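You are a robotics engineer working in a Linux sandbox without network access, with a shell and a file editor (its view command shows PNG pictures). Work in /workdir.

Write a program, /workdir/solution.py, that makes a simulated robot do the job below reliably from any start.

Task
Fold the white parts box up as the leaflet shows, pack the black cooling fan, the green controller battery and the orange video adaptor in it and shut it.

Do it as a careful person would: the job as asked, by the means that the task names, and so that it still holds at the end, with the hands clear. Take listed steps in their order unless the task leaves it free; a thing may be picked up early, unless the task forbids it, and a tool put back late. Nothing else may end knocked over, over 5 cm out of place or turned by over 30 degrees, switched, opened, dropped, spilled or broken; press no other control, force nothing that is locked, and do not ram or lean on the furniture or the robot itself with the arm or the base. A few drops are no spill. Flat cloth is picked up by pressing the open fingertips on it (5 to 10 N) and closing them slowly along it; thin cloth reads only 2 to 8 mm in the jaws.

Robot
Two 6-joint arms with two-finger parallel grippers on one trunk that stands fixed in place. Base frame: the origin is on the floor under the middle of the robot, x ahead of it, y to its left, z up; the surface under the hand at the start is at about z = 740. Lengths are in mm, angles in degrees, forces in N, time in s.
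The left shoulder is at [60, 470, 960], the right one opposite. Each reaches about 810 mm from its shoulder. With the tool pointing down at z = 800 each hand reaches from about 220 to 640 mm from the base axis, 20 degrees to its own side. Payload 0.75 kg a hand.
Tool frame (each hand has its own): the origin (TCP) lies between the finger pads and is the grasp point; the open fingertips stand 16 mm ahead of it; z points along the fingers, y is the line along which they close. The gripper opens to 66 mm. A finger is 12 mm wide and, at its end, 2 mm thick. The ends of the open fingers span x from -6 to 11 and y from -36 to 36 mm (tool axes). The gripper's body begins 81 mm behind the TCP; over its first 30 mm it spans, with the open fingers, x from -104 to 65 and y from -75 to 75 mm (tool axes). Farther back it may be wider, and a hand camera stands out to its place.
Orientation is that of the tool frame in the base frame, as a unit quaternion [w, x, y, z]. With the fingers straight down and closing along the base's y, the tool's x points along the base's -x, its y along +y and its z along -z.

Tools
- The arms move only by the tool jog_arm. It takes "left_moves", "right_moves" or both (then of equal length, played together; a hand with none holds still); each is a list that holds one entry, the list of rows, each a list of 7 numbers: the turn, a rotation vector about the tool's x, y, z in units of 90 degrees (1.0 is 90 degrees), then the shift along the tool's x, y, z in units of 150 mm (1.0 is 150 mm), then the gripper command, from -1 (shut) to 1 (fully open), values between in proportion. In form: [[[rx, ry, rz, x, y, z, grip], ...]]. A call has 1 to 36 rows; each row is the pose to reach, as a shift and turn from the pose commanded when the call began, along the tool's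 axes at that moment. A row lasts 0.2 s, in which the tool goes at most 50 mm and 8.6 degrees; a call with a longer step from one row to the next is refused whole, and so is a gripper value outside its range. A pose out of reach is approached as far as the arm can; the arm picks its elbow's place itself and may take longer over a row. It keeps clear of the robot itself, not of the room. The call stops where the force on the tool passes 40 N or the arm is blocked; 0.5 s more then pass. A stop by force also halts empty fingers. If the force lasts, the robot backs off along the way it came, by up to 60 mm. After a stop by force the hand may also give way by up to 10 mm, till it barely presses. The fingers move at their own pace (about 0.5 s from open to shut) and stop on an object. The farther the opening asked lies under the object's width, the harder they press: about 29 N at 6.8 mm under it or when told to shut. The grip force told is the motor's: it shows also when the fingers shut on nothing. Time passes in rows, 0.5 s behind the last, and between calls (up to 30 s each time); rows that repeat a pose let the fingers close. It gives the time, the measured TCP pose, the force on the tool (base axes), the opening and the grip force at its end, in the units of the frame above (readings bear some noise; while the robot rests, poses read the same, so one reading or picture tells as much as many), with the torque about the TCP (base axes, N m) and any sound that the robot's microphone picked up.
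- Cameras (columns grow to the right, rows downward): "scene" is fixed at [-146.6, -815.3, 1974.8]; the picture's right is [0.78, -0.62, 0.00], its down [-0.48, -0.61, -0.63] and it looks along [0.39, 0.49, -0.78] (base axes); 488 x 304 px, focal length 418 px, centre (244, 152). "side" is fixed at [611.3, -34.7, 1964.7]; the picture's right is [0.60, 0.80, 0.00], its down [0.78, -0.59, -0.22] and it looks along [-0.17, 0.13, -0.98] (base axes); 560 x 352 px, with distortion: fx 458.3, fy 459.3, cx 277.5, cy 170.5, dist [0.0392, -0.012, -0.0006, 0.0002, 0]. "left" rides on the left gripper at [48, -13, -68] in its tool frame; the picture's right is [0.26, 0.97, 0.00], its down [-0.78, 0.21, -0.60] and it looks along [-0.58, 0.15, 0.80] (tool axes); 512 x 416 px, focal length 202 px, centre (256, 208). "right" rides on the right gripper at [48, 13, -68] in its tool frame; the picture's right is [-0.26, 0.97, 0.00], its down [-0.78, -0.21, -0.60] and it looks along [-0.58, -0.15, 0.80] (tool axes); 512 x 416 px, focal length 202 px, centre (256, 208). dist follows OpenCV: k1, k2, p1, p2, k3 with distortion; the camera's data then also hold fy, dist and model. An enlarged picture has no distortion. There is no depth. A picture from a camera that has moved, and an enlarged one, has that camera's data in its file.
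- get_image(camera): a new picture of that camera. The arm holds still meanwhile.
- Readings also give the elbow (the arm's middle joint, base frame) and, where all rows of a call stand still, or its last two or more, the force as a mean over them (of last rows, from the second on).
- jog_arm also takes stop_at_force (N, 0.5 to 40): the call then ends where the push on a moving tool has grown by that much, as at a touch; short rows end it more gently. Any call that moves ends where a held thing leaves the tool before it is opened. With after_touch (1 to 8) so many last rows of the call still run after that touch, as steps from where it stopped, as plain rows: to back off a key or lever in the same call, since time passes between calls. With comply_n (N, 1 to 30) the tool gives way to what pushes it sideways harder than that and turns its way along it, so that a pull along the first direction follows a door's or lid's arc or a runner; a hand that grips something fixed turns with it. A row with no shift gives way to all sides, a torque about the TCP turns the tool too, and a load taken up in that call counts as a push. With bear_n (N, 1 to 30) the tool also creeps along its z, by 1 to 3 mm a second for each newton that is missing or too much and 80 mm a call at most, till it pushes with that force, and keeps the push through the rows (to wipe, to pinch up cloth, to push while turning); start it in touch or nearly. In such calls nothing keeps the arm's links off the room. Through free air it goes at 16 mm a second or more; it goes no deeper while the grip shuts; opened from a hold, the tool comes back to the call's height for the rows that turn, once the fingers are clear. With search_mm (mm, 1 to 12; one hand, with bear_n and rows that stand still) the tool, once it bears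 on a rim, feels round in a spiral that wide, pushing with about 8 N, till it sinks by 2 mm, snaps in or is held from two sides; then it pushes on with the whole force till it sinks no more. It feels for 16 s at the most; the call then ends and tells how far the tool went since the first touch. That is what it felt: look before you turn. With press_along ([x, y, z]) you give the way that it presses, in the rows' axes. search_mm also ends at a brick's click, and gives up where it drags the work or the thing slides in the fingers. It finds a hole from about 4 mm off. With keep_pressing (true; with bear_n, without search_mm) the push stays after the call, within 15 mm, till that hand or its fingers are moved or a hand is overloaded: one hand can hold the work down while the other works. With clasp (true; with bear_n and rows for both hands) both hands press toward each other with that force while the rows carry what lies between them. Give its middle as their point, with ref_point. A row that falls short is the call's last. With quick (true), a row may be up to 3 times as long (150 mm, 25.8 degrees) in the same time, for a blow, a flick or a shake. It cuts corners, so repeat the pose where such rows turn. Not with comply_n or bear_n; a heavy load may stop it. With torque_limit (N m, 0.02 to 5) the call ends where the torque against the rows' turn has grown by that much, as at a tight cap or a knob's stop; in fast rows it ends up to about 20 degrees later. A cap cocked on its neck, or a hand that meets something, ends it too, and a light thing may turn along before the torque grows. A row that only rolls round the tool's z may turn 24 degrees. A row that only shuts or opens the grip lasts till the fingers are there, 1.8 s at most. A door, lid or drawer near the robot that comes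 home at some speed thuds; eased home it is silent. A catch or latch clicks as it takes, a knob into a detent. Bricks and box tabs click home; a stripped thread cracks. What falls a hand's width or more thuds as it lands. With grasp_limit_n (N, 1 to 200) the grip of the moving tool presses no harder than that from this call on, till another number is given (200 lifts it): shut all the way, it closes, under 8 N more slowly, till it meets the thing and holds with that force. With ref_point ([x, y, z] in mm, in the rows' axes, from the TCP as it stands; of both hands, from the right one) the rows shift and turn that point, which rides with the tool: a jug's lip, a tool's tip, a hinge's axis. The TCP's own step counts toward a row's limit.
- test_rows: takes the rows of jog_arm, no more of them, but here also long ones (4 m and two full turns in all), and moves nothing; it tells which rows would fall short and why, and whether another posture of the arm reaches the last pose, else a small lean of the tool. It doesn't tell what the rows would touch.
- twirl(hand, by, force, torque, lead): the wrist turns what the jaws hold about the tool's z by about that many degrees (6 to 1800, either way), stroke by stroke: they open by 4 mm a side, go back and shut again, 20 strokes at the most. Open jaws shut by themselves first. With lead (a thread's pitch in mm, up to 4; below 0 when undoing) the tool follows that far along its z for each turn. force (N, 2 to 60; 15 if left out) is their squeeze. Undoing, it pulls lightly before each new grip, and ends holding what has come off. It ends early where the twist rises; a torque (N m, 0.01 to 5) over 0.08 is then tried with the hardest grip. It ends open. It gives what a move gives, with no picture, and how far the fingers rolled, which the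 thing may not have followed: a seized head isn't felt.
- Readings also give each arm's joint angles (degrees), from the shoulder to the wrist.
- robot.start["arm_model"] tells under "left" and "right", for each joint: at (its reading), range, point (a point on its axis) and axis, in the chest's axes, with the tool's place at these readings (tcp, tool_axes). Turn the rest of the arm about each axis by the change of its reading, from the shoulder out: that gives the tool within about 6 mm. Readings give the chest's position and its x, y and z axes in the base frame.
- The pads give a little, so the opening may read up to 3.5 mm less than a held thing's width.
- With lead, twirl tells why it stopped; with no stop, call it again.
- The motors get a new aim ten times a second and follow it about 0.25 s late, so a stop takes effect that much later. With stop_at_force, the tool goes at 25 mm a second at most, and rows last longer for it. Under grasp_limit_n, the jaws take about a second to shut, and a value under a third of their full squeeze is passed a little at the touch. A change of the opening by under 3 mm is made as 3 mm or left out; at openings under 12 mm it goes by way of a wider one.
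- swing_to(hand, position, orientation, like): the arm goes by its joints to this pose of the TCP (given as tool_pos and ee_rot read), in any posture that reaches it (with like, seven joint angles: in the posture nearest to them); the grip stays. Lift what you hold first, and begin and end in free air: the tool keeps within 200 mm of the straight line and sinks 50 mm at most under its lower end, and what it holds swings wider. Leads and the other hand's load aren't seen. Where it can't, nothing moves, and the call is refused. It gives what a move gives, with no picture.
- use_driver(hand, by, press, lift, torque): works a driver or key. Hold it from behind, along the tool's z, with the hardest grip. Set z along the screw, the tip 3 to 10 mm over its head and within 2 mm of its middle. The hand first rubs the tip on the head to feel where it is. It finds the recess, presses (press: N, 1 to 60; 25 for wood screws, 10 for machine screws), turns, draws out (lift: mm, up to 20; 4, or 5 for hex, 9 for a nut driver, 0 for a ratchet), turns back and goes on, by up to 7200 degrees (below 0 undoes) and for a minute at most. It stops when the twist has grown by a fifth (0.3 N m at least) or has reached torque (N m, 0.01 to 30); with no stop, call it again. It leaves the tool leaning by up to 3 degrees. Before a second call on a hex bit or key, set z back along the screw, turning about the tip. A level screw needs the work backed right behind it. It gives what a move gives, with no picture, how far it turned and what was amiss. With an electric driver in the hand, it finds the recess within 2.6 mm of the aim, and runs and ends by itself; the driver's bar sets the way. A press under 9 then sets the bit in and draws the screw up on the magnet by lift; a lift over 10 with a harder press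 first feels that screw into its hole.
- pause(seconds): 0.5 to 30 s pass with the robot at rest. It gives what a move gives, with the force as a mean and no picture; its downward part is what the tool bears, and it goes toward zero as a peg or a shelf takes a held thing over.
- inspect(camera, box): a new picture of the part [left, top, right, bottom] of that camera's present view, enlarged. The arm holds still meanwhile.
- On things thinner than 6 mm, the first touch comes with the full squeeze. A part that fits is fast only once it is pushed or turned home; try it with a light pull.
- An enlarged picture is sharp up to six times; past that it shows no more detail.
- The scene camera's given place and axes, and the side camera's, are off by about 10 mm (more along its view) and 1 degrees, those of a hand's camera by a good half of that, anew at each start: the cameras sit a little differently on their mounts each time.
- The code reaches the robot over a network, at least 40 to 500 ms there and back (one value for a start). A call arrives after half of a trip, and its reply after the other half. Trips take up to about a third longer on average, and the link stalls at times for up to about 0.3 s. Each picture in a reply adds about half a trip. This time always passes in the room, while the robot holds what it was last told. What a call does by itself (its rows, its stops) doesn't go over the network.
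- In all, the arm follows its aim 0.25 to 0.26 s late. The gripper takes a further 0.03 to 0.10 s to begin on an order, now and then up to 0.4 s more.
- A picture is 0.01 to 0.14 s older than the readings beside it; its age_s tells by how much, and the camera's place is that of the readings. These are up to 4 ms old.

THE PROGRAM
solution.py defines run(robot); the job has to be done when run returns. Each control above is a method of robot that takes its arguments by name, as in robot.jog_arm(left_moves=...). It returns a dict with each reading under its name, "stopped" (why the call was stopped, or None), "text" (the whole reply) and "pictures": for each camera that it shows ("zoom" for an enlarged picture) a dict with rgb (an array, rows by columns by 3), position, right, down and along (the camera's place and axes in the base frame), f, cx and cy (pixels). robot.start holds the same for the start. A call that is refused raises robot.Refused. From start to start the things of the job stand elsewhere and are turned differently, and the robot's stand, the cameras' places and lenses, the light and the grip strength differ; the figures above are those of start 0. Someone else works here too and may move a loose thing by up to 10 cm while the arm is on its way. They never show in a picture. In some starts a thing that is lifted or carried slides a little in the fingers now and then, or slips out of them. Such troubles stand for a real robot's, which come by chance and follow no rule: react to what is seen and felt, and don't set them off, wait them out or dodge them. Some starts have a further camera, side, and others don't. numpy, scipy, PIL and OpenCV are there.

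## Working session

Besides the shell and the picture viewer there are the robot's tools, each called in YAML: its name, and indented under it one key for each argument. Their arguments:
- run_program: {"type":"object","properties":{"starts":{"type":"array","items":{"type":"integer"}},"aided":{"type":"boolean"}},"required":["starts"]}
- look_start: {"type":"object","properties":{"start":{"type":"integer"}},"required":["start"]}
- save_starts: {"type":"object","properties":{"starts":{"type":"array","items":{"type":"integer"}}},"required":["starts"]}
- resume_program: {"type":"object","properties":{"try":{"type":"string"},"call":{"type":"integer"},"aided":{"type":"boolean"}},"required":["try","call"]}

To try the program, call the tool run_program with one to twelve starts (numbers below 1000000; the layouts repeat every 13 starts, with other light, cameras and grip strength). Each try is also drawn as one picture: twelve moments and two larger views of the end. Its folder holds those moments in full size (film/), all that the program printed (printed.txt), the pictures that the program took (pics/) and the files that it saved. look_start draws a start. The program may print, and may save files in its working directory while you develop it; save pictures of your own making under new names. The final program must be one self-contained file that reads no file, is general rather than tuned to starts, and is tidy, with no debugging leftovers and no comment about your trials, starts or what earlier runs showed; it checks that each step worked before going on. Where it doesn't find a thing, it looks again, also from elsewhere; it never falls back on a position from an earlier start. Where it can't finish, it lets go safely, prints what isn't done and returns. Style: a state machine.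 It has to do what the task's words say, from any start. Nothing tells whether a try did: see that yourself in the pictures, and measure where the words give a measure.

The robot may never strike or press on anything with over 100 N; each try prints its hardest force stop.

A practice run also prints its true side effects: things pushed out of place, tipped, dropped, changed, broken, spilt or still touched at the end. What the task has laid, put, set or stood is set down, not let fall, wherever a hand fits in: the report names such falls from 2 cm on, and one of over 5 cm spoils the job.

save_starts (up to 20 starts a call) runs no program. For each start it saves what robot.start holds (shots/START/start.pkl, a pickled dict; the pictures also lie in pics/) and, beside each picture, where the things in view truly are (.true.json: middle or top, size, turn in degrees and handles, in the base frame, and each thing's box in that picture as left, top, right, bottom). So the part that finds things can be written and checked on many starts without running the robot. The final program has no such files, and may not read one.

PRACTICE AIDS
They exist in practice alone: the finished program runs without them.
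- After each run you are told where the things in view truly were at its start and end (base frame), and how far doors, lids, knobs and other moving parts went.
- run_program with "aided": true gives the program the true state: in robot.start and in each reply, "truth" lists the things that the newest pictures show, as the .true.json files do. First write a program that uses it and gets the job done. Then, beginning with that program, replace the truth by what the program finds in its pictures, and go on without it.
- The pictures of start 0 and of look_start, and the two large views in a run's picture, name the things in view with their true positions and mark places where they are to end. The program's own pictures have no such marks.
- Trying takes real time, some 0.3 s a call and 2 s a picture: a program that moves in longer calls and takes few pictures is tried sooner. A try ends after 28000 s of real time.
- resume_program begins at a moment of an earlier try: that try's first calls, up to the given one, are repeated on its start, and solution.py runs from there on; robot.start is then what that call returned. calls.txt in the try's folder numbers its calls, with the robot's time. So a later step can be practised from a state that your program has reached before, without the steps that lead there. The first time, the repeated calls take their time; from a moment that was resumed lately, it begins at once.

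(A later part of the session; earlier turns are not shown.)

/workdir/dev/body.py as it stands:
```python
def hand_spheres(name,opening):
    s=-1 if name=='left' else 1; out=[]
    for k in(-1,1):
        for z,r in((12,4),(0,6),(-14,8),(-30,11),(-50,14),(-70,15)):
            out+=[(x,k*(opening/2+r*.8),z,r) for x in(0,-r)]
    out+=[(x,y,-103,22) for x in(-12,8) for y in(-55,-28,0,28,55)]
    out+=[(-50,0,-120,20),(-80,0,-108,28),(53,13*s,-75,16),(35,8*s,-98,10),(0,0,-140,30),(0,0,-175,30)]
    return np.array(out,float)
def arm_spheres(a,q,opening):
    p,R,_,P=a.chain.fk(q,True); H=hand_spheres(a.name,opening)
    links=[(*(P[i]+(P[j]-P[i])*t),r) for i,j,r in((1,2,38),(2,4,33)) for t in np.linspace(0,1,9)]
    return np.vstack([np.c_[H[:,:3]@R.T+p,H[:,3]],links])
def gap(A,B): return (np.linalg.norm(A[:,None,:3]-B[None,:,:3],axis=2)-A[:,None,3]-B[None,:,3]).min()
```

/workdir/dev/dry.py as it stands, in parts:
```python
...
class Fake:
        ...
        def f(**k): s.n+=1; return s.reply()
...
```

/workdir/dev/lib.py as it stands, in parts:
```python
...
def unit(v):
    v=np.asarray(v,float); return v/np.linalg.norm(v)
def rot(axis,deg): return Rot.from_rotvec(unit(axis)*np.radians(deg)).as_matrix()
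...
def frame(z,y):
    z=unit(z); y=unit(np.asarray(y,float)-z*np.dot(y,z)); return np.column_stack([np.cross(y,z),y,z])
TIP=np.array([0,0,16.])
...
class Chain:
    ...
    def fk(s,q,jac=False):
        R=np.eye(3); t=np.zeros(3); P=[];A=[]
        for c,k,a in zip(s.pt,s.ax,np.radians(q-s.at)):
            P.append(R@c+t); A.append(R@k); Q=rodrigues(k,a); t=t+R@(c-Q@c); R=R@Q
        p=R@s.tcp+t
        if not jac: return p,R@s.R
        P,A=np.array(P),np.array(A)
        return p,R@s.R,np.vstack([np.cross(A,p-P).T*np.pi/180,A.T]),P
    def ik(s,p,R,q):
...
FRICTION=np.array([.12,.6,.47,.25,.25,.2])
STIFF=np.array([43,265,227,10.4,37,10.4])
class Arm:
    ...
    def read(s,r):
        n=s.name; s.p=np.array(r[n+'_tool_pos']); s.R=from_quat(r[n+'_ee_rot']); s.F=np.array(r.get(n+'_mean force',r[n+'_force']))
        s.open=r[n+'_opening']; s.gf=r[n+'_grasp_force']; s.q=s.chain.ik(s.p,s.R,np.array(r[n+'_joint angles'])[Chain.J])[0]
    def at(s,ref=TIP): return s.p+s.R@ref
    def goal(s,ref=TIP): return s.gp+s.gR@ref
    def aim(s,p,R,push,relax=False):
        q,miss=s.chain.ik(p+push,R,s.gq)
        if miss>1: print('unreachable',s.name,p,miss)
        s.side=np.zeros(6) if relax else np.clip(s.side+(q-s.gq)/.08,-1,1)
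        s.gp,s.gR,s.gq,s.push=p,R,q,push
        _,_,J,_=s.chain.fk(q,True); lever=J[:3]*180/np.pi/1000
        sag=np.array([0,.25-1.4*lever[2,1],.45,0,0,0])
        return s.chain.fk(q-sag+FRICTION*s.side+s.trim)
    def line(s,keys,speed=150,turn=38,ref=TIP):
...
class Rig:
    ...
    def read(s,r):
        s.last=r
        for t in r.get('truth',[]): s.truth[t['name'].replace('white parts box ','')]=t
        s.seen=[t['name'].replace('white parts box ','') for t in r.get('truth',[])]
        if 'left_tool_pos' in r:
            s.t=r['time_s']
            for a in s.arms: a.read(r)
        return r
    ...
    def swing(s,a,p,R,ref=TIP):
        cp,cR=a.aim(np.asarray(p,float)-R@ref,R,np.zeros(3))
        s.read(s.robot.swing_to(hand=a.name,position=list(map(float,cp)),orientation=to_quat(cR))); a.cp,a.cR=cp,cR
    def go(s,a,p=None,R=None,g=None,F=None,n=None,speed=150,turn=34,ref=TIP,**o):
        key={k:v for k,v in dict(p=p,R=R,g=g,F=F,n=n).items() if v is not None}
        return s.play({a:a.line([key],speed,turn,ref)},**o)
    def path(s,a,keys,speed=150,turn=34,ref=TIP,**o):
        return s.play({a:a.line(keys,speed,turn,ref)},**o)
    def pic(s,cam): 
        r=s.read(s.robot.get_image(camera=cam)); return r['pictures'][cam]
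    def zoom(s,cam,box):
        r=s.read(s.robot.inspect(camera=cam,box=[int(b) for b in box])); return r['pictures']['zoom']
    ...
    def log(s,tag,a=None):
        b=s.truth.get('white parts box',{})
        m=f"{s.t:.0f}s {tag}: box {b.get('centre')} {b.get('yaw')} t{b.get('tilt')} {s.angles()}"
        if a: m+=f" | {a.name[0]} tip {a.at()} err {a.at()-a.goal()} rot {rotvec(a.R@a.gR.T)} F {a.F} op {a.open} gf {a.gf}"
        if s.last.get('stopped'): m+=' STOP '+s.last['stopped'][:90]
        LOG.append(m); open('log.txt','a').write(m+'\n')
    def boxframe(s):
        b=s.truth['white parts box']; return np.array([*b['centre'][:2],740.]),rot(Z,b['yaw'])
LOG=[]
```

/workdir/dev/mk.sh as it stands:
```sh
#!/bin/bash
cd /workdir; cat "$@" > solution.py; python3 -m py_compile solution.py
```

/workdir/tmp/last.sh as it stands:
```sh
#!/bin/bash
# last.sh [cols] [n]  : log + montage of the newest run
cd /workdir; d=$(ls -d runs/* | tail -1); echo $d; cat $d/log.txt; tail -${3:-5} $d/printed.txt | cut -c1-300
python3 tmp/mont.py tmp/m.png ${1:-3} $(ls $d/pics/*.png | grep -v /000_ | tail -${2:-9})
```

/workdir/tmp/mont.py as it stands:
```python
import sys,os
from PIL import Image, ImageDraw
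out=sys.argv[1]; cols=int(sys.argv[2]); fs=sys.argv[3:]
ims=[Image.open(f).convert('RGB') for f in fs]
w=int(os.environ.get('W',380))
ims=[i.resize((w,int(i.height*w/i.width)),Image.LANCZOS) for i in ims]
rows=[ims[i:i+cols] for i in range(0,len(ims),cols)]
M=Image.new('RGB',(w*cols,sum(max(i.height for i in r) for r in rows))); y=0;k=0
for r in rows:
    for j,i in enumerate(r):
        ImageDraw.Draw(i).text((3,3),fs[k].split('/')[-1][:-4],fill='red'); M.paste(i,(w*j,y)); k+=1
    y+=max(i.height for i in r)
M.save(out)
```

```bash
cd /workdir; cat > tmp/c.py <<'E'
import sys; sys.path.insert(0,'dev')
from lib import *
st=pickle.load(open('shots/1/start.pkl','rb')); L=Arm('left',st)
print(L.chain.lim, L.chain.pt, L.chain.ax)
np.set_printoptions(precision=2)
for p in [(345,69,757),(340,156,757),(445,85,757),(400,300,757)]:
    q,_=L.chain.ik(np.array(p,float),frame(-Z,X),L.q); pp,R,J,P=L.chain.fk(q,True)
    A=J[3:].T; tip=pp+R@TIP; Jv=np.cross(A,tip-P).T  # mm/rad
    C=Jv@np.diag(1/(STIFF*1000))@Jv.T; Cr=A.T@np.diag(1/(STIFF*1000))@Jv.T*57.3
    rad=unit(np.array([p[0]-60,p[1]-470,0.])); Bm=np.column_stack([rad,np.cross(Z,rad),Z])
    print(p,q); print('C mm/N (rad,tan,z)\n',Bm.T@C@Bm,'\nK',np.linalg.inv(Bm.T@C@Bm),'\nrot',Bm.T@Cr@Bm)
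E
python3 tmp/c.py
```

```text
[[-175.  175.]
 [-104.   70.]
 [   2.  178.]
 [-175.  175.]
 [-105.  126.]
 [-175.  175.]] [[  60.2  470.1  912.1]
 [  60.2  470.1  960.1]
 [ 167.   325.2 1207.4]
 [ 284.8  165.4 1182.5]
 [ 343.6   85.6 1170.1]
 [ 342.5   86.9 1065.4]] [[ 0.   0.  -1. ]
 [ 0.8  0.6  0. ]
 [ 0.8  0.6  0. ]
 [-0.6  0.8  0.1]
 [ 0.8  0.6 -0. ]
 [ 0.  -0.   1. ]]
(345, 69, 757) [ 54.63  43.87  82.62  -0.03  53.55 -35.4 ]
C mm/N (rad,tan,z)
 [[ 2.12  0.    0.83]
 [ 0.    8.52 -0.  ]
 [ 0.83 -0.    1.17]] 
K [[ 0.65 -0.   -0.46]
 [-0.    0.12  0.  ]
 [-0.46  0.    1.18]] 
rot [[-0.    0.77 -0.  ]
 [-0.48 -0.   -0.17]
 [ 0.    0.09  0.  ]]
(340, 156, 757) [ 48.31  33.79 103.26  -0.05  42.98 -41.7 ]
C mm/N (rad,tan,z)
 [[ 2.27  0.    0.74]
 [ 0.    6.19 -0.  ]
 [ 0.74 -0.    0.85]] 
K [[ 0.61 -0.   -0.53]
 [-0.    0.16  0.  ]
 [-0.53  0.    1.64]] 
rot [[-0.    0.55 -0.  ]
 [-0.49  0.   -0.14]
 [ 0.   -0.03 -0.  ]]
(445, 85, 757) [ 45.03  53.38  63.25  -0.04  63.39 -45.  ]
C mm/N (rad,tan,z)
 [[ 1.98  0.    0.86]
 [ 0.   10.47 -0.  ]
 [ 0.86 -0.    1.43]] 
K [[ 0.69 -0.   -0.41]
 [-0.    0.1   0.  ]
 [-0.41  0.    0.94]] 
rot [[ 0.    0.95 -0.  ]
 [-0.47 -0.   -0.19]
 [ 0.    0.25 -0.  ]]
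(400, 300, 757) [ 26.6   28.83 113.52  -0.07  37.68 -63.39]
C mm/N (rad,tan,z)
 [[ 2.34  0.    0.68]
 [ 0.    5.03 -0.  ]
 [ 0.68 -0.    0.69]] 
K [[ 0.6  -0.   -0.59]
 [-0.    0.2   0.  ]
 [-0.59  0.    2.02]] 
rot [[-0.    0.44 -0.  ]
 [-0.5   0.   -0.13]
 [ 0.   -0.07 -0.  ]]
```

```bash
cd /workdir; cat > dev/e7.py <<'E'
def run(robot):
    g=Rig(robot); L,R=g.L,g.R; rec=[]
    def note(a,tag):
        r=g.last; rec.append(dict(tag=tag,arm=a.name,cp=a.cp,cR=a.cR,p=a.p,R=a.R,q=a.q,F=a.F,T=np.array(r.get(a.name+'_mean torque',r[a.name+'_torque'])),box=g.truth['white parts box']['centre'],stopped=r['stopped'],text=r['text']))
    g.swing(R,(330,-300,1000),frame(-Z,Y))
    p=np.array([260,200,740.]); rad=unit([200,-270,0]); tan=np.cross(Z,rad); D=frame(-Z,tan)
    if abs(L.chain.ik(p,D,L.gq)[0][5])>120: D=frame(-Z,-tan)
    g.swing(L,p+Z*60,D); g.go(L,p+Z*10,g=0); note(L,'free')
    for k,(r_,t_,z_) in enumerate([(0,0,0),(-3,0,-4),(-6,0,-8),(-9,0,-12),(-12,0,-16),(-9,15,-12),(-9,30,-12),(-9,-15,-12),(-9,-30,-12),(-9,0,-12),(-2,0,-12),(-16,0,-12),(-9,0,-12)]):
        g.go(L,p,F=rad*r_+tan*t_+Z*z_,n=2); note(L,f'tab {r_} {t_} {z_}')
    for ax,an in((Z,15),(Z,-15),(tan,4),(tan,-4),(rad,6),(rad,-6)):
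        g.go(L,p,rot(ax,an)@D,n=4); note(L,'tab rot')
    g.go(L,p,D,F=[0,0,0]); g.go(L,p+Z*40); note(L,'free')
    o,B=g.boxframe(); p=o+B@np.array([-10,40,3.]); rad=unit([*(p[:2]-[60,470]),0]); tan=np.cross(Z,rad); D=frame(-Z,tan)
    if abs(L.chain.ik(p,D,L.gq)[0][5])>120: D=frame(-Z,-tan)
    g.go(L,p+Z*30,D)
    for h,z_ in((10,0),(0,-6),(0,-12),(0,-20)):
        g.go(L,p+Z*h,F=(rad*.7+Z)*z_,speed=50); note(L,f'card {z_} 0')
        for t_ in(-60,30,0):
            g.go(L,p+Z*h+tan*t_,speed=60); note(L,f'card {z_} {t_}')
    g.go(L,F=[0,0,0]); g.go(L,p+Z*60)
    pickle.dump(rec,open('rec.pkl','wb'))
E
dev/mk.sh dev/lib.py dev/body.py dev/e7.py; python3 dev/dry.py 1
```

```text
call 4 {'left stand': 13.1} after 
call 5 {'left stand': 9.3} after 
call 6 {'left stand': 6.0} after 
call 7 {'left stand': 2.9} after 
call 8 {'left stand': 0.3} after 
call 9 {'left stand': 14.3} after 
call 11 {'left stand': -3.2} after 
call 12 {'left stand': -11.4} after 
call 13 {'left stand': -4.0} after 
call 14 {'left stand': 8.4} after 
call 15 {'left stand': 3.1} after 
call 16 {'left stand': 4.5} after 
call 17 {'left stand': 8.4} after 
call 18 {'left stand': 1.7} after 
call 19 {'left stand': 3.3} after 
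call 20 {'left stand': 2.2} after 
call 21 {'left stand': -5.6} after 
call 22 {'left stand': 1.4} after 
start 1 calls 43 time 60
```

run_program:
  starts: [1]

```text
start 1: the program crashed; ended at 4 s after 3 calls; force stops 0; side effects: none; picture: runs/017_start1/film.png
truly, at the start (base frame, mm): white parts box middle [445.0, 85.0, 741.0], turned 8.0 degrees; black cooling fan middle [330.0, -191.0, 748.0], turned -58.0 degrees; white parts box inside top [445.0, 86.0, 743.0], turned 8.0 degrees; green controller battery middle [455.0, -177.0, 748.0], turned 96.0 degrees; orange video adaptor middle [597.0, -122.0, 748.0], turned -104.0 degrees; white parts box left side middle [337.0, 69.0, 741.0], turned to 0.0 degrees (shut 90.0, open 0.0); white parts box left back ear middle [323.0, 167.0, 741.0], turned to 0.0 degrees (shut 90.0, open 0.0); white parts box left front ear middle [351.0, -32.0, 741.0], turned to -0.0 degrees (shut 90.0, open 0.0); white parts box back wall middle [431.0, 183.0, 741.0], turned to -0.0 degrees (shut 90.0, open 0.0); white parts box front wall middle [459.0, -14.0, 741.0], turned to -0.0 degrees (shut 90.0, open 0.0); white parts box wall top middle [463.0, -39.0, 741.0], turned to -0.0 degrees (shut 90.0, open 0.0); white parts box left lid wing middle [319.0, 265.0, 741.0], turned to 0.0 degrees (shut 90.0, open 0.0); white parts box inner wall middle [466.0, -65.0, 741.0], turned to 0.0 degrees (shut 90.0, open 0.0); white parts box lid middle [418.0, 276.0, 741.0], turned to 0.0 degrees (shut 90.0, open 0.0); white parts box right side middle [553.0, 100.0, 741.0], turned to 0.0 degrees (shut 90.0, open 0.0); white parts box right back ear middle [539.0, 198.0, 741.0], turned to 0.0 degrees (shut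 90.0, open 0.0)
truly, at the end (base frame, mm): white parts box middle [445.0, 85.0, 741.0], turned 8.0 degrees; black cooling fan middle [330.0, -191.0, 748.0], turned -58.0 degrees; white parts box inside top [445.0, 86.0, 743.0], turned 8.0 degrees; green controller battery middle [455.0, -177.0, 748.0], turned 96.0 degrees; orange video adaptor middle [597.0, -122.0, 748.0], turned -104.0 degrees; white parts box left back ear middle [323.0, 167.0, 741.0], turned to 0.0 degrees (shut 90.0, open 0.0); white parts box left lid wing middle [319.0, 265.0, 741.0], turned to 0.0 degrees (shut 90.0, open 0.0); white parts box left side middle [337.0, 69.0, 741.0], turned to 0.0 degrees (shut 90.0, open 0.0); white parts box back wall middle [431.0, 183.0, 741.0], turned to -0.0 degrees (shut 90.0, open 0.0); white parts box lid middle [418.0, 276.0, 741.0], turned to 0.0 degrees (shut 90.0, open 0.0); white parts box lid flap middle [405.0, 365.0, 741.0], turned to 0.0 degrees (shut 90.0, open 0.0); white parts box left front ear middle [351.0, -32.0, 741.0], turned to -0.0 degrees (shut 90.0, open 0.0); white parts box right lid wing middle [515.0, 293.0, 741.0], turned to 0.0 degrees (shut 90.0, open 0.0); white parts box right back ear middle [539.0, 198.0, 741.0], turned to 0.0 degrees (shut 90.0, open 0.0); green test plug middle [415.0, -338.0, 745.0], turned 90.0 degrees; white parts box front wall middle [459.0, -14.0, 741.0], turned to -0.0 degrees (shut 90.0, open 0.0)
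truly, parts that move: white parts box left side turns from 90 (shut) to 0 (open) degrees: 0 at the start, 0 to 0 on the way, 0 at the end; white parts box left back ear turns from 90 (shut) to 0 (open) degrees: 0 at the start, 0 to 0 on the way, 0 at the end; white parts box left front ear turns from 90 (shut) to 0 (open) degrees: -0 at the start, -0 to -0 on the way, -0 at the end; white parts box back wall turns from 90 (shut) to 0 (open) degrees: -0 at the start, -0 to -0 on the way, -0 at the end; white parts box front wall turns from 90 (shut) to 0 (open) degrees: -0 at the start, -0 to -0 on the way, -0 at the end; white parts box wall top turns from 90 (shut) to 0 (open) degrees: -0 at the start, -0 to -0 on the way, -0 at the end; white parts box left lid wing turns from 90 (shut) to 0 (open) degrees: 0 at the start, 0 to 0 on the way, 0 at the end; white parts box inner wall turns from 90 (shut) to 0 (open) degrees: 0 at the start, 0 to 0 on the way, 0 at the end
Traceback (most recent call last):
  File "solution.py", line 141, in run
    g.swing(L,p+Z*60,D); g.go(L,p+Z*10,g=0); note(L,'free')
                                             ~~~~^^^^^^^^^^
  File "solution.py", line 137, in note
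    r=g.last; rec.append(dict(tag=tag,arm=a.name,cp=a.cp,cR=a.cR,p=a.p,R=a.R,q=a.q,F=a.F,T=np.array(r.get(a.name+'_mean torque',r[a.name+'_torque'])),box=g.truth['white parts box']['centre'],stopped=r['stopped'],text=r['text']))
                                                                                                                                                          ~~~~~~~^^^^^^^^^^^^^^^^^^^
KeyError: 'white parts box'
```

```bash
cd /workdir; sed -i 's/p=np.array(\[260,200,740.\]); rad=unit(\[200,-270,0\])/p=np.array([283,70,740.]); rad=unit([223,-400,0])/' dev/e7.py; dev/mk.sh dev/lib.py dev/body.py dev/e7.py; python3 dev/dry.py 1
```

```text
call 11 {'left stand': 13.4} after 
call 12 {'left stand': 0.4} after 
call 13 {'left stand': 13.8} after 
call 21 {'left stand': 14.2} after 
start 1 calls 43 time 59
```

run_program:
  starts: [1]
  aided: true

```text
start 1: the program ran to its end; ended at 59 s after 43 calls; force stops 0; side effects: none; picture: runs/018_start1/film.png
truly, at the start (base frame, mm): white parts box middle [445.0, 85.0, 741.0], turned 8.0 degrees; black cooling fan middle [330.0, -191.0, 748.0], turned -58.0 degrees; white parts box inside top [445.0, 86.0, 743.0], turned 8.0 degrees; green controller battery middle [455.0, -177.0, 748.0], turned 96.0 degrees; orange video adaptor middle [597.0, -122.0, 748.0], turned -104.0 degrees; white parts box left side middle [337.0, 69.0, 741.0], turned to 0.0 degrees (shut 90.0, open 0.0); white parts box left back ear middle [323.0, 167.0, 741.0], turned to 0.0 degrees (shut 90.0, open 0.0); white parts box left front ear middle [351.0, -32.0, 741.0], turned to -0.0 degrees (shut 90.0, open 0.0); white parts box back wall middle [431.0, 183.0, 741.0], turned to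 -0.0 degrees (shut 90.0, open 0.0); white parts box front wall middle [459.0, -14.0, 741.0], turned to -0.0 degrees (shut 90.0, open 0.0); white parts box wall top middle [463.0, -39.0, 741.0], turned to -0.0 degrees (shut 90.0, open 0.0); white parts box left lid wing middle [319.0, 265.0, 741.0], turned to 0.0 degrees (shut 90.0, open 0.0); white parts box inner wall middle [466.0, -65.0, 741.0], turned to 0.0 degrees (shut 90.0, open 0.0); white parts box lid middle [418.0, 276.0, 741.0], turned to 0.0 degrees (shut 90.0, open 0.0); white parts box right side middle [553.0, 100.0, 741.0], turned to 0.0 degrees (shut 90.0, open 0.0); white parts box right back ear middle [539.0, 198.0, 741.0], turned to 0.0 degrees (shut 90.0, open 0.0)
truly, at the end (base frame, mm): white parts box middle [428.0, 61.0, 741.0], turned 6.0 degrees; black cooling fan middle [330.0, -191.0, 748.0], turned -58.0 degrees; white parts box inside top [428.0, 62.0, 743.0], turned 6.0 degrees; green controller battery middle [455.0, -177.0, 748.0], turned 96.0 degrees; orange video adaptor middle [597.0, -122.0, 748.0], turned -104.0 degrees; white parts box back wall middle [418.0, 159.0, 742.0], turned to 0.0 degrees (shut 90.0, open 0.0); white parts box right back ear middle [527.0, 170.0, 742.0], turned to 0.7 degrees (shut 90.0, open 0.0); white parts box left back ear middle [310.0, 148.0, 742.0], turned to 0.2 degrees (shut 90.0, open 0.0); white parts box right side middle [537.0, 72.0, 742.0], turned to 0.6 degrees (shut 90.0, open 0.0); white parts box left side middle [320.0, 50.0, 742.0], turned to 0.2 degrees (shut 90.0, open 0.0); white parts box lid middle [409.0, 253.0, 742.0], turned to -0.0 degrees (shut 90.0, open 0.0); white parts box front wall middle [438.0, -38.0,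 742.0], turned to 0.2 degrees (shut 90.0, open 0.0); white parts box right lid wing middle [507.0, 266.0, 742.0], turned to 0.1 degrees (shut 90.0, open 0.0); white parts box left lid wing middle [310.0, 246.0, 742.0], turned to 0.0 degrees (shut 90.0, open 0.0); white parts box wall top middle [441.0, -64.0, 742.0], turned to 0.0 degrees (shut 90.0, open 0.0); white parts box right front ear middle [547.0, -30.0, 742.0], turned to 0.3 degrees (shut 90.0, open 0.0)
truly, parts that move: white parts box left side turns from 90 (shut) to 0 (open) degrees: 0 at the start, 0 to 0.2 on the way, 0.2 at the end; white parts box left back ear turns from 90 (shut) to 0 (open) degrees: 0 at the start, 0 to 0.2 on the way, 0.2 at the end; white parts box left front ear turns from 90 (shut) to 0 (open) degrees: -0 at the start, -0 to 0.1 on the way, 0.1 at the end; white parts box back wall turns from 90 (shut) to 0 (open) degrees: -0 at the start, -0 to 0.2 on the way, 0 at the end; white parts box front wall turns from 90 (shut) to 0 (open) degrees: -0 at the start, -0 to 0.2 on the way, 0.2 at the end; white parts box wall top turns from 90 (shut) to 0 (open) degrees: -0 at the start, -0 to -0 on the way, 0 at the end; white parts box left lid wing turns from 90 (shut) to 0 (open) degrees: 0 at the start, 0 to 0 on the way, 0 at the end; white parts box inner wall turns from 90 (shut) to 0 (open) degrees: 0 at the start, 0 to 0 on the way, 0 at the end
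```

```bash
cd /workdir; cat > tmp/k.py <<'E'
import sys,glob; sys.path.insert(0,'dev')
from lib import *
st=pickle.load(open('shots/1/start.pkl','rb')); L=Arm('left',st)
rec=pickle.load(open(sorted(glob.glob('runs/*'))[-1]+'/rec.pkl','rb'))
np.set_printoptions(precision=2)
D=[];T=[]
for r in rec:
    qc,_=L.chain.ik(r['cp'],r['cR'],r['q']); p,R,J,P=L.chain.fk(r['q'],True)
    tau=(J[:3]*180/np.pi/1000).T@r['F']+J[3:].T@r['T']
    rad=unit([*(p[:2]-[60,470]),0]); Bm=np.column_stack([rad,np.cross(Z,rad),Z])
    print(f"{r['tag']:16s}",np.round(r['p']+r['R']@TIP,1),'F',np.round(Bm.T@r['F'],1),'dq',r['q']-qc,'tau',tau,r['box'][:2],'STOP' if r['stopped'] else '')
    if not r['stopped']: D.append(np.radians(r['q']-qc)); T.append(tau)
D,T=np.array(D),np.array(T)
for j in range(6):
    A=np.c_[D[:25,j],np.ones(len(D[:25]))]; x=np.linalg.lstsq(A,T[:25,j],rcond=None)[0]; print(j,x,np.std(A@x-T[:25,j]))
E
python3 tmp/k.py
```

```text
free             [283.1  69.2 749.1] F [ 1.9 -0.3  3.3] dq [-0.04  0.54 -0.3   0.12  0.33 -0.11] tau [ 0.17 -1.62 -1.24 -0.03 -0.12 -0.05] [445.0, 85.0] 
tab 0 0 0        [282.9  69.5 741.1] F [0.  0.  9.9] dq [-0.04  0.24 -0.15  0.12  0.53 -0.1 ] tau [ 0.   -4.22 -1.89  0.    0.32 -0.  ] [445.0, 85.0] 
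tab -3 0 -4      [282.9  69.5 741.2] F [ 3.2 -0.4 14.8] dq [-0.02 -0.14 -0.48  0.07  0.69 -0.15] tau [ 0.21 -6.94 -4.12  0.04 -0.18 -0.02] [445.0, 85.0] 
tab -6 0 -8      [283.   69.5 741.3] F [ 3.2  0.2 20. ] dq [-0.03 -0.61 -0.59  0.08  0.6  -0.17] tau [-0.08 -9.27 -5.26 -0.04 -0.18 -0.  ] [445.0, 85.0] 
tab -9 0 -12     [283.   69.6 741.3] F [ 5.1 -0.3 22.4] dq [-0.04 -1.08 -0.68  0.09  0.48 -0.18] tau [  0.18 -10.79  -6.64   0.01  -0.66  -0.04] [445.0, 85.0] 
tab -12 0 -16    [282.8  69.5 741.3] F [ 3.3  0.1 28.6] dq [-0.03 -1.43 -1.04  0.12  0.77 -0.19] tau [ -0.05 -13.15  -7.22  -0.07  -0.27  -0.01] [445.0, 85.0] 
tab -9 15 -12    [282.6  69.2 741.2] F [-8.6 -5.2 11.5] dq [ 2.08 -0.38  0.41  0.38 -0.22  0.82] tau [ 2.37 -3.78  0.6   0.73  1.39 -0.  ] [445.0, 85.0] 
tab -9 30 -12    [282.6  69.  741.1] F [ -9.2 -10.3  18.1] dq [ 3.75 -1.07  0.32  1.15  0.04  0.88] tau [ 4.6  -6.56 -0.52  1.7   1.62  0.14] [445.0, 85.0] 
tab -9 -15 -12   [283.   69.6 741.3] F [ 0.3  5.2 12.6] dq [-1.83 -0.36 -0.3  -0.33  0.32 -0.67] tau [-2.38 -5.61 -2.75 -0.73  0.09 -0.01] [445.0, 85.0] 
tab -9 -30 -12   [283.3  69.8 741.3] F [-13.    7.8  22. ] dq [-3.56 -1.14  0.38 -0.99  0.09 -0.92] tau [-3.55 -7.47  0.24 -1.17  2.46 -0.04] [445.0, 85.0] 
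tab -9 0 -12     [282.8  69.3 741.2] F [ 5.1  0.6 13.9] dq [ 0.29 -0.13 -0.51 -0.1   0.15  0.28] tau [-0.31 -6.96 -4.78 -0.1  -0.68  0.04] [445.0, 85.0] 
tab -2 0 -12     [283.   69.3 741. ] F [-21.2  -0.8  27. ] dq [ 0.23 -1.26  0.74  0.06  1.02  0.11] tau [ 0.35 -8.02  2.47  0.12  4.25  0.03] [445.0, 85.0] 
tab -16 0 -12    [282.6  70.1 741.4] F [16.2 -0.7  6.7] dq [ 0.26  0.5  -1.54 -0.09  0.08  0.09] tau [ 0.23 -6.19 -7.94  0.17 -3.14  0.07] [445.0, 85.0] 
tab -9 0 -12     [282.5  70.6 741.3] F [-11.3  -1.2  18.9] dq [ 0.2  -1.24  0.58  0.07 -0.18 -0.09] tau [ 0.56 -6.45  0.18  0.08  2.03 -0.03] [445.0, 85.0] 
tab rot          [284.6  71.6 741.3] F [-10.4   0.9  20. ] dq [-0.15 -1.17  0.44  0.16 -0.04 -1.  ] tau [-0.27 -7.08 -0.38 -0.28  1.91 -0.15] [445.0, 85.0] 
tab rot          [280.8  69.5 741.2] F [-9.2 -1.7 21.8] dq [ 0.42 -0.98  0.05  0.14  0.54  0.82] tau [ 0.65 -8.08 -1.2   0.33  1.75  0.12] [445.0, 85.0] 
tab rot          [282.1  69.9 741. ] F [-11.5  -0.7  19.6] dq [ 0.29 -0.99  0.15 -0.43  0.26 -0.24] tau [ 0.46 -6.93 -0.05 -0.01  2.18 -0.13] [445.0, 85.0] 
tab rot          [281.9  69.9 741.7] F [ 7.6 -0.1 10.7] dq [ 0.14 -0.01 -0.52  0.11  0.52 -0.3 ] tau [ 0.02 -6.06 -5.25  0.08 -1.36  0.04] [445.0, 85.0] 
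tab rot          [282.7  69.9 741.4] F [-11.2   0.2  20.9] dq [-0.15 -1.21  0.49  0.29 -0.22 -0.54] tau [-0.14 -7.37 -0.3  -0.01  2.05  0.05] [445.0, 85.0] 
tab rot          [281.3  69.5 741.3] F [-11.8  -0.3  21.5] dq [ 0.27 -1.16  0.44  0.06 -0.05 -0.09] tau [ 0.15 -7.49 -0.15  0.04  2.2  -0.03] [445.0, 85.0] 
free             [283.1  70.2 777.4] F [ 1.8  0.8 -7.3] dq [-0.05  1.84  0.87  0.   -0.43  0.11] tau [-0.4   2.74  0.76 -0.09 -0.66  0.03] [445.0, 85.0] 
card 0 0         [431.8 125.3 753. ] F [1.4 0.3 3.3] dq [-0.12  0.37 -0.05 -0.05  0.24 -0.16] tau [-0.15 -1.64 -1.04 -0.12  0.02 -0.  ] [445.0, 85.0] 
card 0 -60       [388.9  79.2 753.1] F [-11.1   0.6   2.5] dq [-0.05  0.34  0.95 -0.02 -0.4   0.01] tau [-0.31  0.53  3.04 -0.06  1.9   0.  ] [445.0, 85.0] 
card 0 30        [449.8 147.6 749.2] F [-7.5  0.  -1.4] dq [-0.06  0.72  1.23  0.2  -0.55 -0.2 ] tau [-0.05  1.91  2.82  0.04  1.24  0.05] [445.0, 85.0] 
card 0 0         [429.7 125.9 748.6] F [13.9 -0.7 -3.9] dq [-0.25  1.97  0.16 -0.04  0.   -0.32] tau [ 0.46 -0.44 -3.78 -0.02 -2.47 -0.1 ] [445.0, 85.0] 
card -6 0        [429.6 125.8 744. ] F [-7.6  0.1 15. ] dq [-0.23 -0.45 -0.02 -0.07  0.4  -0.28] tau [-0.04 -6.08 -0.97 -0.    1.46  0.01] [445.0, 85.0] 
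card -6 -60      [399.7  87.7 744. ] F [-11.7   4.4  14.3] dq [-1.53 -0.13  0.31 -0.36 -0.07 -0.41] tau [-2.24 -5.14  0.48 -0.96  2.13 -0.01] [418.0, 48.0] 
card -6 30       [445.8 142.7 743.8] F [-12.5  -1.5   7.7] dq [ 0.76 -0.31  0.94 -0.02 -0.11  0.38] tau [ 0.72 -1.56  2.52  0.21  2.31  0.02] [443.0, 80.0] 
card -6 0        [435.5 131.9 743.5] F [10.   1.9  0.7] dq [-1.09  0.85 -0.08 -0.37  0.36 -0.09] tau [-0.92 -2.02 -3.53 -0.36 -1.66 -0.03] [435.0, 70.0] 
card -12 0       [434.2 130.8 743.7] F [8.7 2.8 9.3] dq [-0.89 -0.01 -0.14 -0.4   0.12  0.02] tau [-1.39 -6.04 -5.18 -0.48 -1.4  -0.  ] [433.0, 69.0] 
card -12 -60     [407.5  94.2 744. ] F [-8.1  5.5 13.7] dq [-2.56 -0.59 -0.15 -0.86  0.03 -0.42] tau [-2.79 -5.61 -0.73 -0.96  1.33 -0.01] [407.0, 32.0] 
card -12 30      [438.9 130.7 743.8] F [-9.1 -4.  12. ] dq [ 2.06 -0.45 -0.12  0.76  0.17  0.36] tau [ 1.98 -4.48  0.12  0.76  1.54  0.07] [435.0, 65.0] 
card -12 0       [439.3 131.5 744.1] F [10.9  3.   6.5] dq [-1.42  0.54 -1.   -0.17  0.41 -0.54] tau [-1.52 -5.24 -5.43 -0.46 -1.97  0.  ] [435.0, 66.0] 
card -20 0       [439.3 131.6 744.1] F [ 9.6  2.6 16.6] dq [-1.42 -1.   -1.05 -0.2   0.01 -0.4 ] tau [-1.32 -9.99 -7.47 -0.42 -1.75 -0.02] [435.0, 66.0] 
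card -20 -60     [411.1  99.5 744. ] F [-9.2  8.  21.4] dq [-3.28 -1.56 -0.06 -1.07 -0.18 -0.53] tau [-4.02 -9.23 -2.21 -1.41  1.49 -0.07] [406.0, 33.0] 
card -20 30      [433.2 124.3 743.8] F [-7.9 -7.1 19.5] dq [ 3.   -1.27 -0.3   0.94 -0.09  0.3 ] tau [ 3.53 -8.53 -2.24  1.27  1.18  0.05] [428.0, 59.0] 
card -20 0       [434. 126. 744.] F [12.   2.  11.8] dq [-0.59 -0.42 -0.93 -0.1  -0.1  -0.51] tau [-0.96 -8.06 -7.18 -0.34 -2.2  -0.04] [429.0, 60.0] 
0 [64.79  0.04] 0.2787329940209341
1 [192.39  -4.43] 2.1067155912008544
2 [254.65  -1.96] 1.0012511485881102
3 [70.23 -0.03] 0.21434796464670516
4 [-12.87   0.67] 1.6467293407294525
5 [5.33 0.01] 0.05016164713436821
```

```bash
cd /workdir; python3 - <<'E'
s=open('dev/lib.py').read()
s=s.replace("STIFF=np.array([43,265,227,10.4,37,10.4])","STIFF=np.array([65,265,255,85,150,30.])")
s=s.replace("q,miss=s.chain.ik(p+push,R,s.gq)","q,miss=s.chain.ik(p,R,s.gq)")
s=s.replace("        return s.chain.fk(q-sag+FRICTION*s.side+s.trim)","        lever+=np.cross(J[3:].T,R@TIP/1000).T\n        return s.chain.fk(q-sag+FRICTION*s.side+s.trim+np.degrees(lever.T@push/STIFF))")
s=s.replace("""    def pic(s,cam): ""","""    def settle(s,a,tol=.15,n=2,mask=(1,1,1,1,1,1)):
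        for _ in range(n):
            e=(a.gq-a.q)*mask
            if np.abs(e).max()<tol: break
            a.trim=a.trim+e; s.go(a,n=1)
    def pic(s,cam): """)
s=s.replace("""        b=s.truth['white parts box']; return np.array([*b['centre'][:2],740.]),rot(Z,b['yaw'])""","""        b=s.truth['white parts box']; return np.array([*b['centre'][:2],740.]),rot(Z,b['yaw'])""")
open('dev/lib.py','w').write(s)
E
cat > dev/e8.py <<'E'
def run(robot):
    g=Rig(robot); L,R=g.L,g.R
    g.swing(R,(330,-300,1000),frame(-Z,Y)); g.swing(L,(340,90,900),frame(-Z,X))
    def scoop(edge,inward,r,S,N,steps):
        o,B=g.boxframe(); E=o+B@np.array([*edge,0.]); U=B@np.array([*inward,0.]); s=1
        D=frame(-Z,U); ax=np.cross(Z,U)
        if abs(L.chain.ik(E+Z*20,D,L.gq)[0][5])>120: D=frame(-Z,-U); s=-1
        A=lambda:np.array([0,s*L.open/2,16]); Bf=lambda:np.array([0,-s*L.open/2,16])
        st=lambda:'A %s B %s'%tuple(np.round([U@(L.at(f())-E),L.at(f())[2]-740],1) for f in(A,Bf))
        g.go(L,E+U*30+25*Z,rot(ax,-2.4)@D,g=66,F=[0,0,0])
        g.path(L,[dict(p=E+U*30+2*Z),dict(F=-N*Z,n=3)],speed=40); g.log('--- land '+st(),L)
        for i in range(3):
            h=L.at(Bf())[2]-L.at(A())[2]+2.8
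            if abs(h-.3)<.25: break
            g.go(L,R=rot(ax,-(h-.3)/66*57.3)@L.gR,n=2); g.log('level '+st(),L)
        g.go(L,g=0,n=1,grasp_limit_n=S); g.log('close '+st(),L)
        pa=L.at(A()); pa[2]=743
        for t in steps:
            g.go(L,pa,R=rot(ax,t)@D,ref=A(),turn=30); g.log(f'turn {t} '+st(),L)
            if L.open<35: break
        g.zoom('left',[130,70,380,270])
        g.go(L,g=66,F=[0,0,0],grasp_limit_n=200); g.go(L,L.goal()+Z*50); g.pic('scene'); g.log('up',L)
    scoop((-131,0),(1,0),44.5,10,18,[2,7,12,18,25,35,45])
    scoop((-104,125.6),(0,-1),52.4,9,16,[2,7,12,18,25,35,45])
E
dev/mk.sh dev/lib.py dev/body.py dev/e8.py; python3 dev/dry.py 1
```

```text
start 1 calls 24 time 27
```

run_program:
  starts: [1]
  aided: true

```text
start 1: the program ran to its end; ended at 44 s after 26 calls; force stops 0; side effects: none; picture: runs/019_start1/film.png
truly, at the start (base frame, mm): white parts box middle [445.0, 85.0, 741.0], turned 8.0 degrees; black cooling fan middle [330.0, -191.0, 748.0], turned -58.0 degrees; white parts box inside top [445.0, 86.0, 743.0], turned 8.0 degrees; green controller battery middle [455.0, -177.0, 748.0], turned 96.0 degrees; orange video adaptor middle [597.0, -122.0, 748.0], turned -104.0 degrees; white parts box left side middle [337.0, 69.0, 741.0], turned to 0.0 degrees (shut 90.0, open 0.0); white parts box left back ear middle [323.0, 167.0, 741.0], turned to 0.0 degrees (shut 90.0, open 0.0); white parts box left front ear middle [351.0, -32.0, 741.0], turned to -0.0 degrees (shut 90.0, open 0.0); white parts box back wall middle [431.0, 183.0, 741.0], turned to -0.0 degrees (shut 90.0, open 0.0); white parts box front wall middle [459.0, -14.0, 741.0], turned to -0.0 degrees (shut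 90.0, open 0.0); white parts box wall top middle [463.0, -39.0, 741.0], turned to -0.0 degrees (shut 90.0, open 0.0); white parts box left lid wing middle [319.0, 265.0, 741.0], turned to 0.0 degrees (shut 90.0, open 0.0); white parts box inner wall middle [466.0, -65.0, 741.0], turned to 0.0 degrees (shut 90.0, open 0.0); white parts box lid middle [418.0, 276.0, 741.0], turned to 0.0 degrees (shut 90.0, open 0.0); white parts box right side middle [553.0, 100.0, 741.0], turned to 0.0 degrees (shut 90.0, open 0.0); white parts box right back ear middle [539.0, 198.0, 741.0], turned to 0.0 degrees (shut 90.0, open 0.0)
truly, at the end (base frame, mm): white parts box middle [403.0, 256.0, 743.0], turned 45.0 degrees; black cooling fan middle [330.0, -191.0, 748.0], turned -58.0 degrees; white parts box inside top [402.0, 257.0, 745.0], turned 45.0 degrees; green controller battery middle [455.0, -177.0, 748.0], turned 96.0 degrees; orange video adaptor middle [597.0, -122.0, 748.0], turned -104.0 degrees; white parts box left side middle [326.0, 179.0, 749.0], turned to 14.4 degrees (shut 90.0, open 0.0); white parts box left front ear middle [399.0, 107.0, 749.0], turned to 3.8 degrees (shut 90.0, open 0.0); white parts box left back ear middle [257.0, 249.0, 751.0], turned to 1.3 degrees (shut 90.0, open 0.0); white parts box front wall middle [473.0, 185.0, 742.0], turned to 0.6 degrees (shut 90.0, open 0.0); white parts box back wall middle [333.0, 325.0, 748.0], turned to 9.5 degrees (shut 90.0, open 0.0); white parts box wall top middle [491.0, 167.0, 742.0], turned to -0.5 degrees (shut 90.0, open 0.0); white parts box inner wall middle [509.0, 149.0, 742.0], turned to 0.9 degrees (shut 90.0, open 0.0); white parts box left lid wing middle [195.0, 324.0, 753.0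], turned to 17.9 degrees (shut 90.0, open 0.0); white parts box right side middle [480.0, 333.0, 743.0], turned to -0.0 degrees (shut 90.0, open 0.0); white parts box lid middle [267.0, 392.0, 748.0], turned to -14.0 degrees (shut 90.0, open 0.0); white parts box right front ear middle [552.0, 261.0, 742.0], turned to 0.6 degrees (shut 90.0, open 0.0)
truly, parts that move: white parts box left side turns from 90 (shut) to 0 (open) degrees: 0 at the start, 0 to 55.3 on the way, 14.4 at the end; white parts box left back ear turns from 90 (shut) to 0 (open) degrees: 0 at the start, 0 to 1.3 on the way, 1.3 at the end; white parts box left front ear turns from 90 (shut) to 0 (open) degrees: -0 at the start, -0 to 15.9 on the way, 3.8 at the end; white parts box back wall turns from 90 (shut) to 0 (open) degrees: -0 at the start, -2.7 to 11.7 on the way, 9.5 at the end; white parts box front wall turns from 90 (shut) to 0 (open) degrees: -0 at the start, -0 to 11.1 on the way, 0.6 at the end; white parts box wall top turns from 90 (shut) to 0 (open) degrees: -0 at the start, -0.5 to 3.2 on the way, -0.5 at the end; white parts box left lid wing turns from 90 (shut) to 0 (open) degrees: 0 at the start, 0 to 17.9 on the way, 17.9 at the end; white parts box inner wall turns from 90 (shut) to 0 (open) degrees: 0 at the start, 0 to 3 on the way, 0.9 at the end
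```

```bash
cd /workdir; tmp/last.sh 4 4 | cut -c1-260
```

```text
runs/019_start1
7s --- land A [62.5  4.2] B [-3.3  1.3]: box [445.0, 85.0, 741.0] 8.0 t0 {} | l tip [344.6  70.8 742.7] err [-0.4 -0.1  0.7] rot [ 0.1 -0.1 -0.3] F [ 1.4 -2.6 27.3] op 65.9 gf 0.1
8s level A [62.3  3.7] B [-3.4  1.3]: box [445.0, 85.0, 741.0] 8.0 t0 {} | l tip [344.5  70.7 742.5] err [-0.5 -0.2  0.5] rot [ 0.2 -0.  -0.2] F [-4.   7.2 21.4] op 65.7 gf 0.0
14s close A [61.7  3.6] B [2.5 1.4]: box [444.0, 84.0, 741.0] 8.0 t0 {} | l tip [347.1  70.9 742.5] err [ 2.1 -0.   0.5] rot [ 0.1 -0.1 -0.3] F [-3.4  5.4 21.1] op 59.2 gf 8.1
15s turn 2 A [61.3  3.6] B [2.4 5.4]: box [444.0, 84.0, 741.0] 8.0 t0 {'left side': 5.6} | l tip [346.9  70.7 744.5] err [-0.2 -0.1  0.5] rot [ 0.1 -0.2 -0.3] F [-7.1 10.2 22.4] op 59.0 gf 8.4
17s turn 7 A [61.1  4. ] B [ 2.9 11. ]: box [444.0, 84.0, 741.0] 8.0 t0 {'left side': 12.1} | l tip [347.   70.9 747.5] err [-0.4  0.1  0.9] rot [ 0.2 -0.2 -0.2] F [-7.4  8.  21.8] op 58.7 gf 8.0
18s turn 12 A [61.   4.2] B [ 4.1 16.1]: box [444.0, 84.0, 741.0] 8.0 t0 {'left side': 18.8} | l tip [347.6  70.7 750.1] err [-0.4 -0.2  1. ] rot [ 0.3 -0.2 -0.2] F [-7.2  7.8 23.4] op 58.1 gf 7.9
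20s turn 18 A [60.9  4.3] B [ 6.3 22.1]: box [444.0, 84.0, 741.0] 8.0 t0 {'left side': 27.0} | l tip [348.7  70.7 753.2] err [-0.4 -0.3  1.2] rot [ 0.2  0.1 -0.2] F [-6.   5.7 24.3] op 57.4 gf 8.4
21s turn 25 A [60.9  4.6] B [ 9.9 28.2]: box [445.0, 84.0, 741.0] 8.0 t0 {'left side': 35.9} | l tip [350.5  70.8 756.4] err [-0.2 -0.5  1.2] rot [ 0.  -0.2 -0. ] F [-8.4  7.7 23.4] op 56.2 gf 8.3
23s turn 35 A [58.9  5.7] B [16.4 35.6]: box [445.0, 84.0, 741.0] 8.0 t0 {'left side': 47.6} | l tip [352.8  70.7 760.6] err [-0.8 -1.   1.5] rot [ 0.1  0.1 -0.2] F [-3.8  3.4 25. ] op 52.0 gf 7.8
24s turn 45 A [55.   6.4] B [21.3 39.6]: box [445.0, 84.0, 741.0] 8.0 t0 {'left side': 55.3} | l tip [353.3  70.8 763. ] err [-4.9 -1.6  1.6] rot [ 0.3 -0.4 -0.4] F [-12.   10.1  25.7] op 47.3 gf 5.7
27s up: box [456.0, 92.0, 789.0] 9.0 t9 {'left side': 24.3, 'back wall': -2.1, 'lid': -1.2} | l tip [356.2  75.5 803.6] err [-2.1  3.2 -7.8] rot [ 0.6 -0.3  0.1] F [ 16.3 -14.2  -6. ] op 66.1 gf 0.0
33s --- land A [62.4  7.7] B [-3.2  4.2]: box [400.0, 266.0, 750.0] 46.0 t6 {'left side': 5.8, 'left back ear': 1.2, 'left front ear': 3.9, 'back wall': 11.7, 'front wall': 0.9, 'left lid wing': 17.9, 'inner wall': 0.9, 'lid': -15.3} | l tip [343.9 171.4 745.9
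34s level A [62.5  6.6] B [-3.1  4.2]: box [400.0, 266.0, 750.0] 46.0 t6 {'left side': 5.8, 'left back ear': 1.2, 'left front ear': 3.9, 'back wall': 11.7, 'front wall': 0.9, 'left lid wing': 17.9, 'inner wall': 0.9, 'lid': -15.3} | l tip [344.1 171.4 745.4] e
40s close A [37.5  3.9] B [-2.6  3.9]: box [400.0, 265.0, 751.0] 46.0 t6 {'left side': 6.2, 'left back ear': 1.2, 'left front ear': 3.9, 'back wall': 11.6, 'front wall': 1.0, 'left lid wing': 17.9, 'inner wall': 0.9, 'lid': -15.2} | l tip [343.1 183.6 743.9] e
41s turn 2 A [35.1  3.6] B [6.1 4.4]: box [400.0, 266.0, 751.0] 46.0 t6 {'left side': 6.2, 'left back ear': 1.2, 'left front ear': 3.9, 'back wall': 11.4, 'front wall': 1.0, 'left lid wing': 17.9, 'inner wall': 0.9, 'lid': -15.1} | l tip [343.6 180.5 744. ] er
44s up: box [403.0, 256.0, 743.0] 45.0 t1 {'left side': 14.4, 'left back ear': 1.3, 'left front ear': 3.8, 'back wall': 9.5, 'front wall': 0.6, 'left lid wing': 17.9, 'inner wall': 0.9, 'lid': -14.0, 'right front ear': 0.6} | l tip [342.7 184.6 793.7] err [-0.
```

```bash
cd /workdir; ls runs/019_start1/film runs/019_start1/pics; python3 - <<'E'
import cv2,glob,numpy as np
p=sorted(glob.glob('/workdir/runs/019_start1/pics/0[1-9]*.png'))
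a=cv2.imread(p[0]); b=cv2.imread(p[1]); b=cv2.resize(b[60:270,180:400],None,fx=3,fy=3,interpolation=cv2.INTER_CUBIC)
a=cv2.resize(a,(int(a.shape[1]*b.shape[0]/a.shape[0]),b.shape[0]))
cv2.imwrite('/workdir/tmp/m.png',np.hstack([a,b]))
E
```

```text
runs/019_start1/film:
00_0s.png
01_5s.png
02_14s.png
03_14s.png
04_20s.png
05_26s.png
06_27s.png
07_33s.png
08_40s.png
09_40s.png
10_44s.png
11_44s.png

runs/019_start1/pics:
000_left.json
000_left.png
000_right.json
000_right.png
000_scene.json
000_scene.png
000_side.json
000_side.png
017_zoom.json
017_zoom.png
021_scene.json
021_scene.png
029_zoom.json
029_zoom.png
032_scene.json
032_scene.png
```

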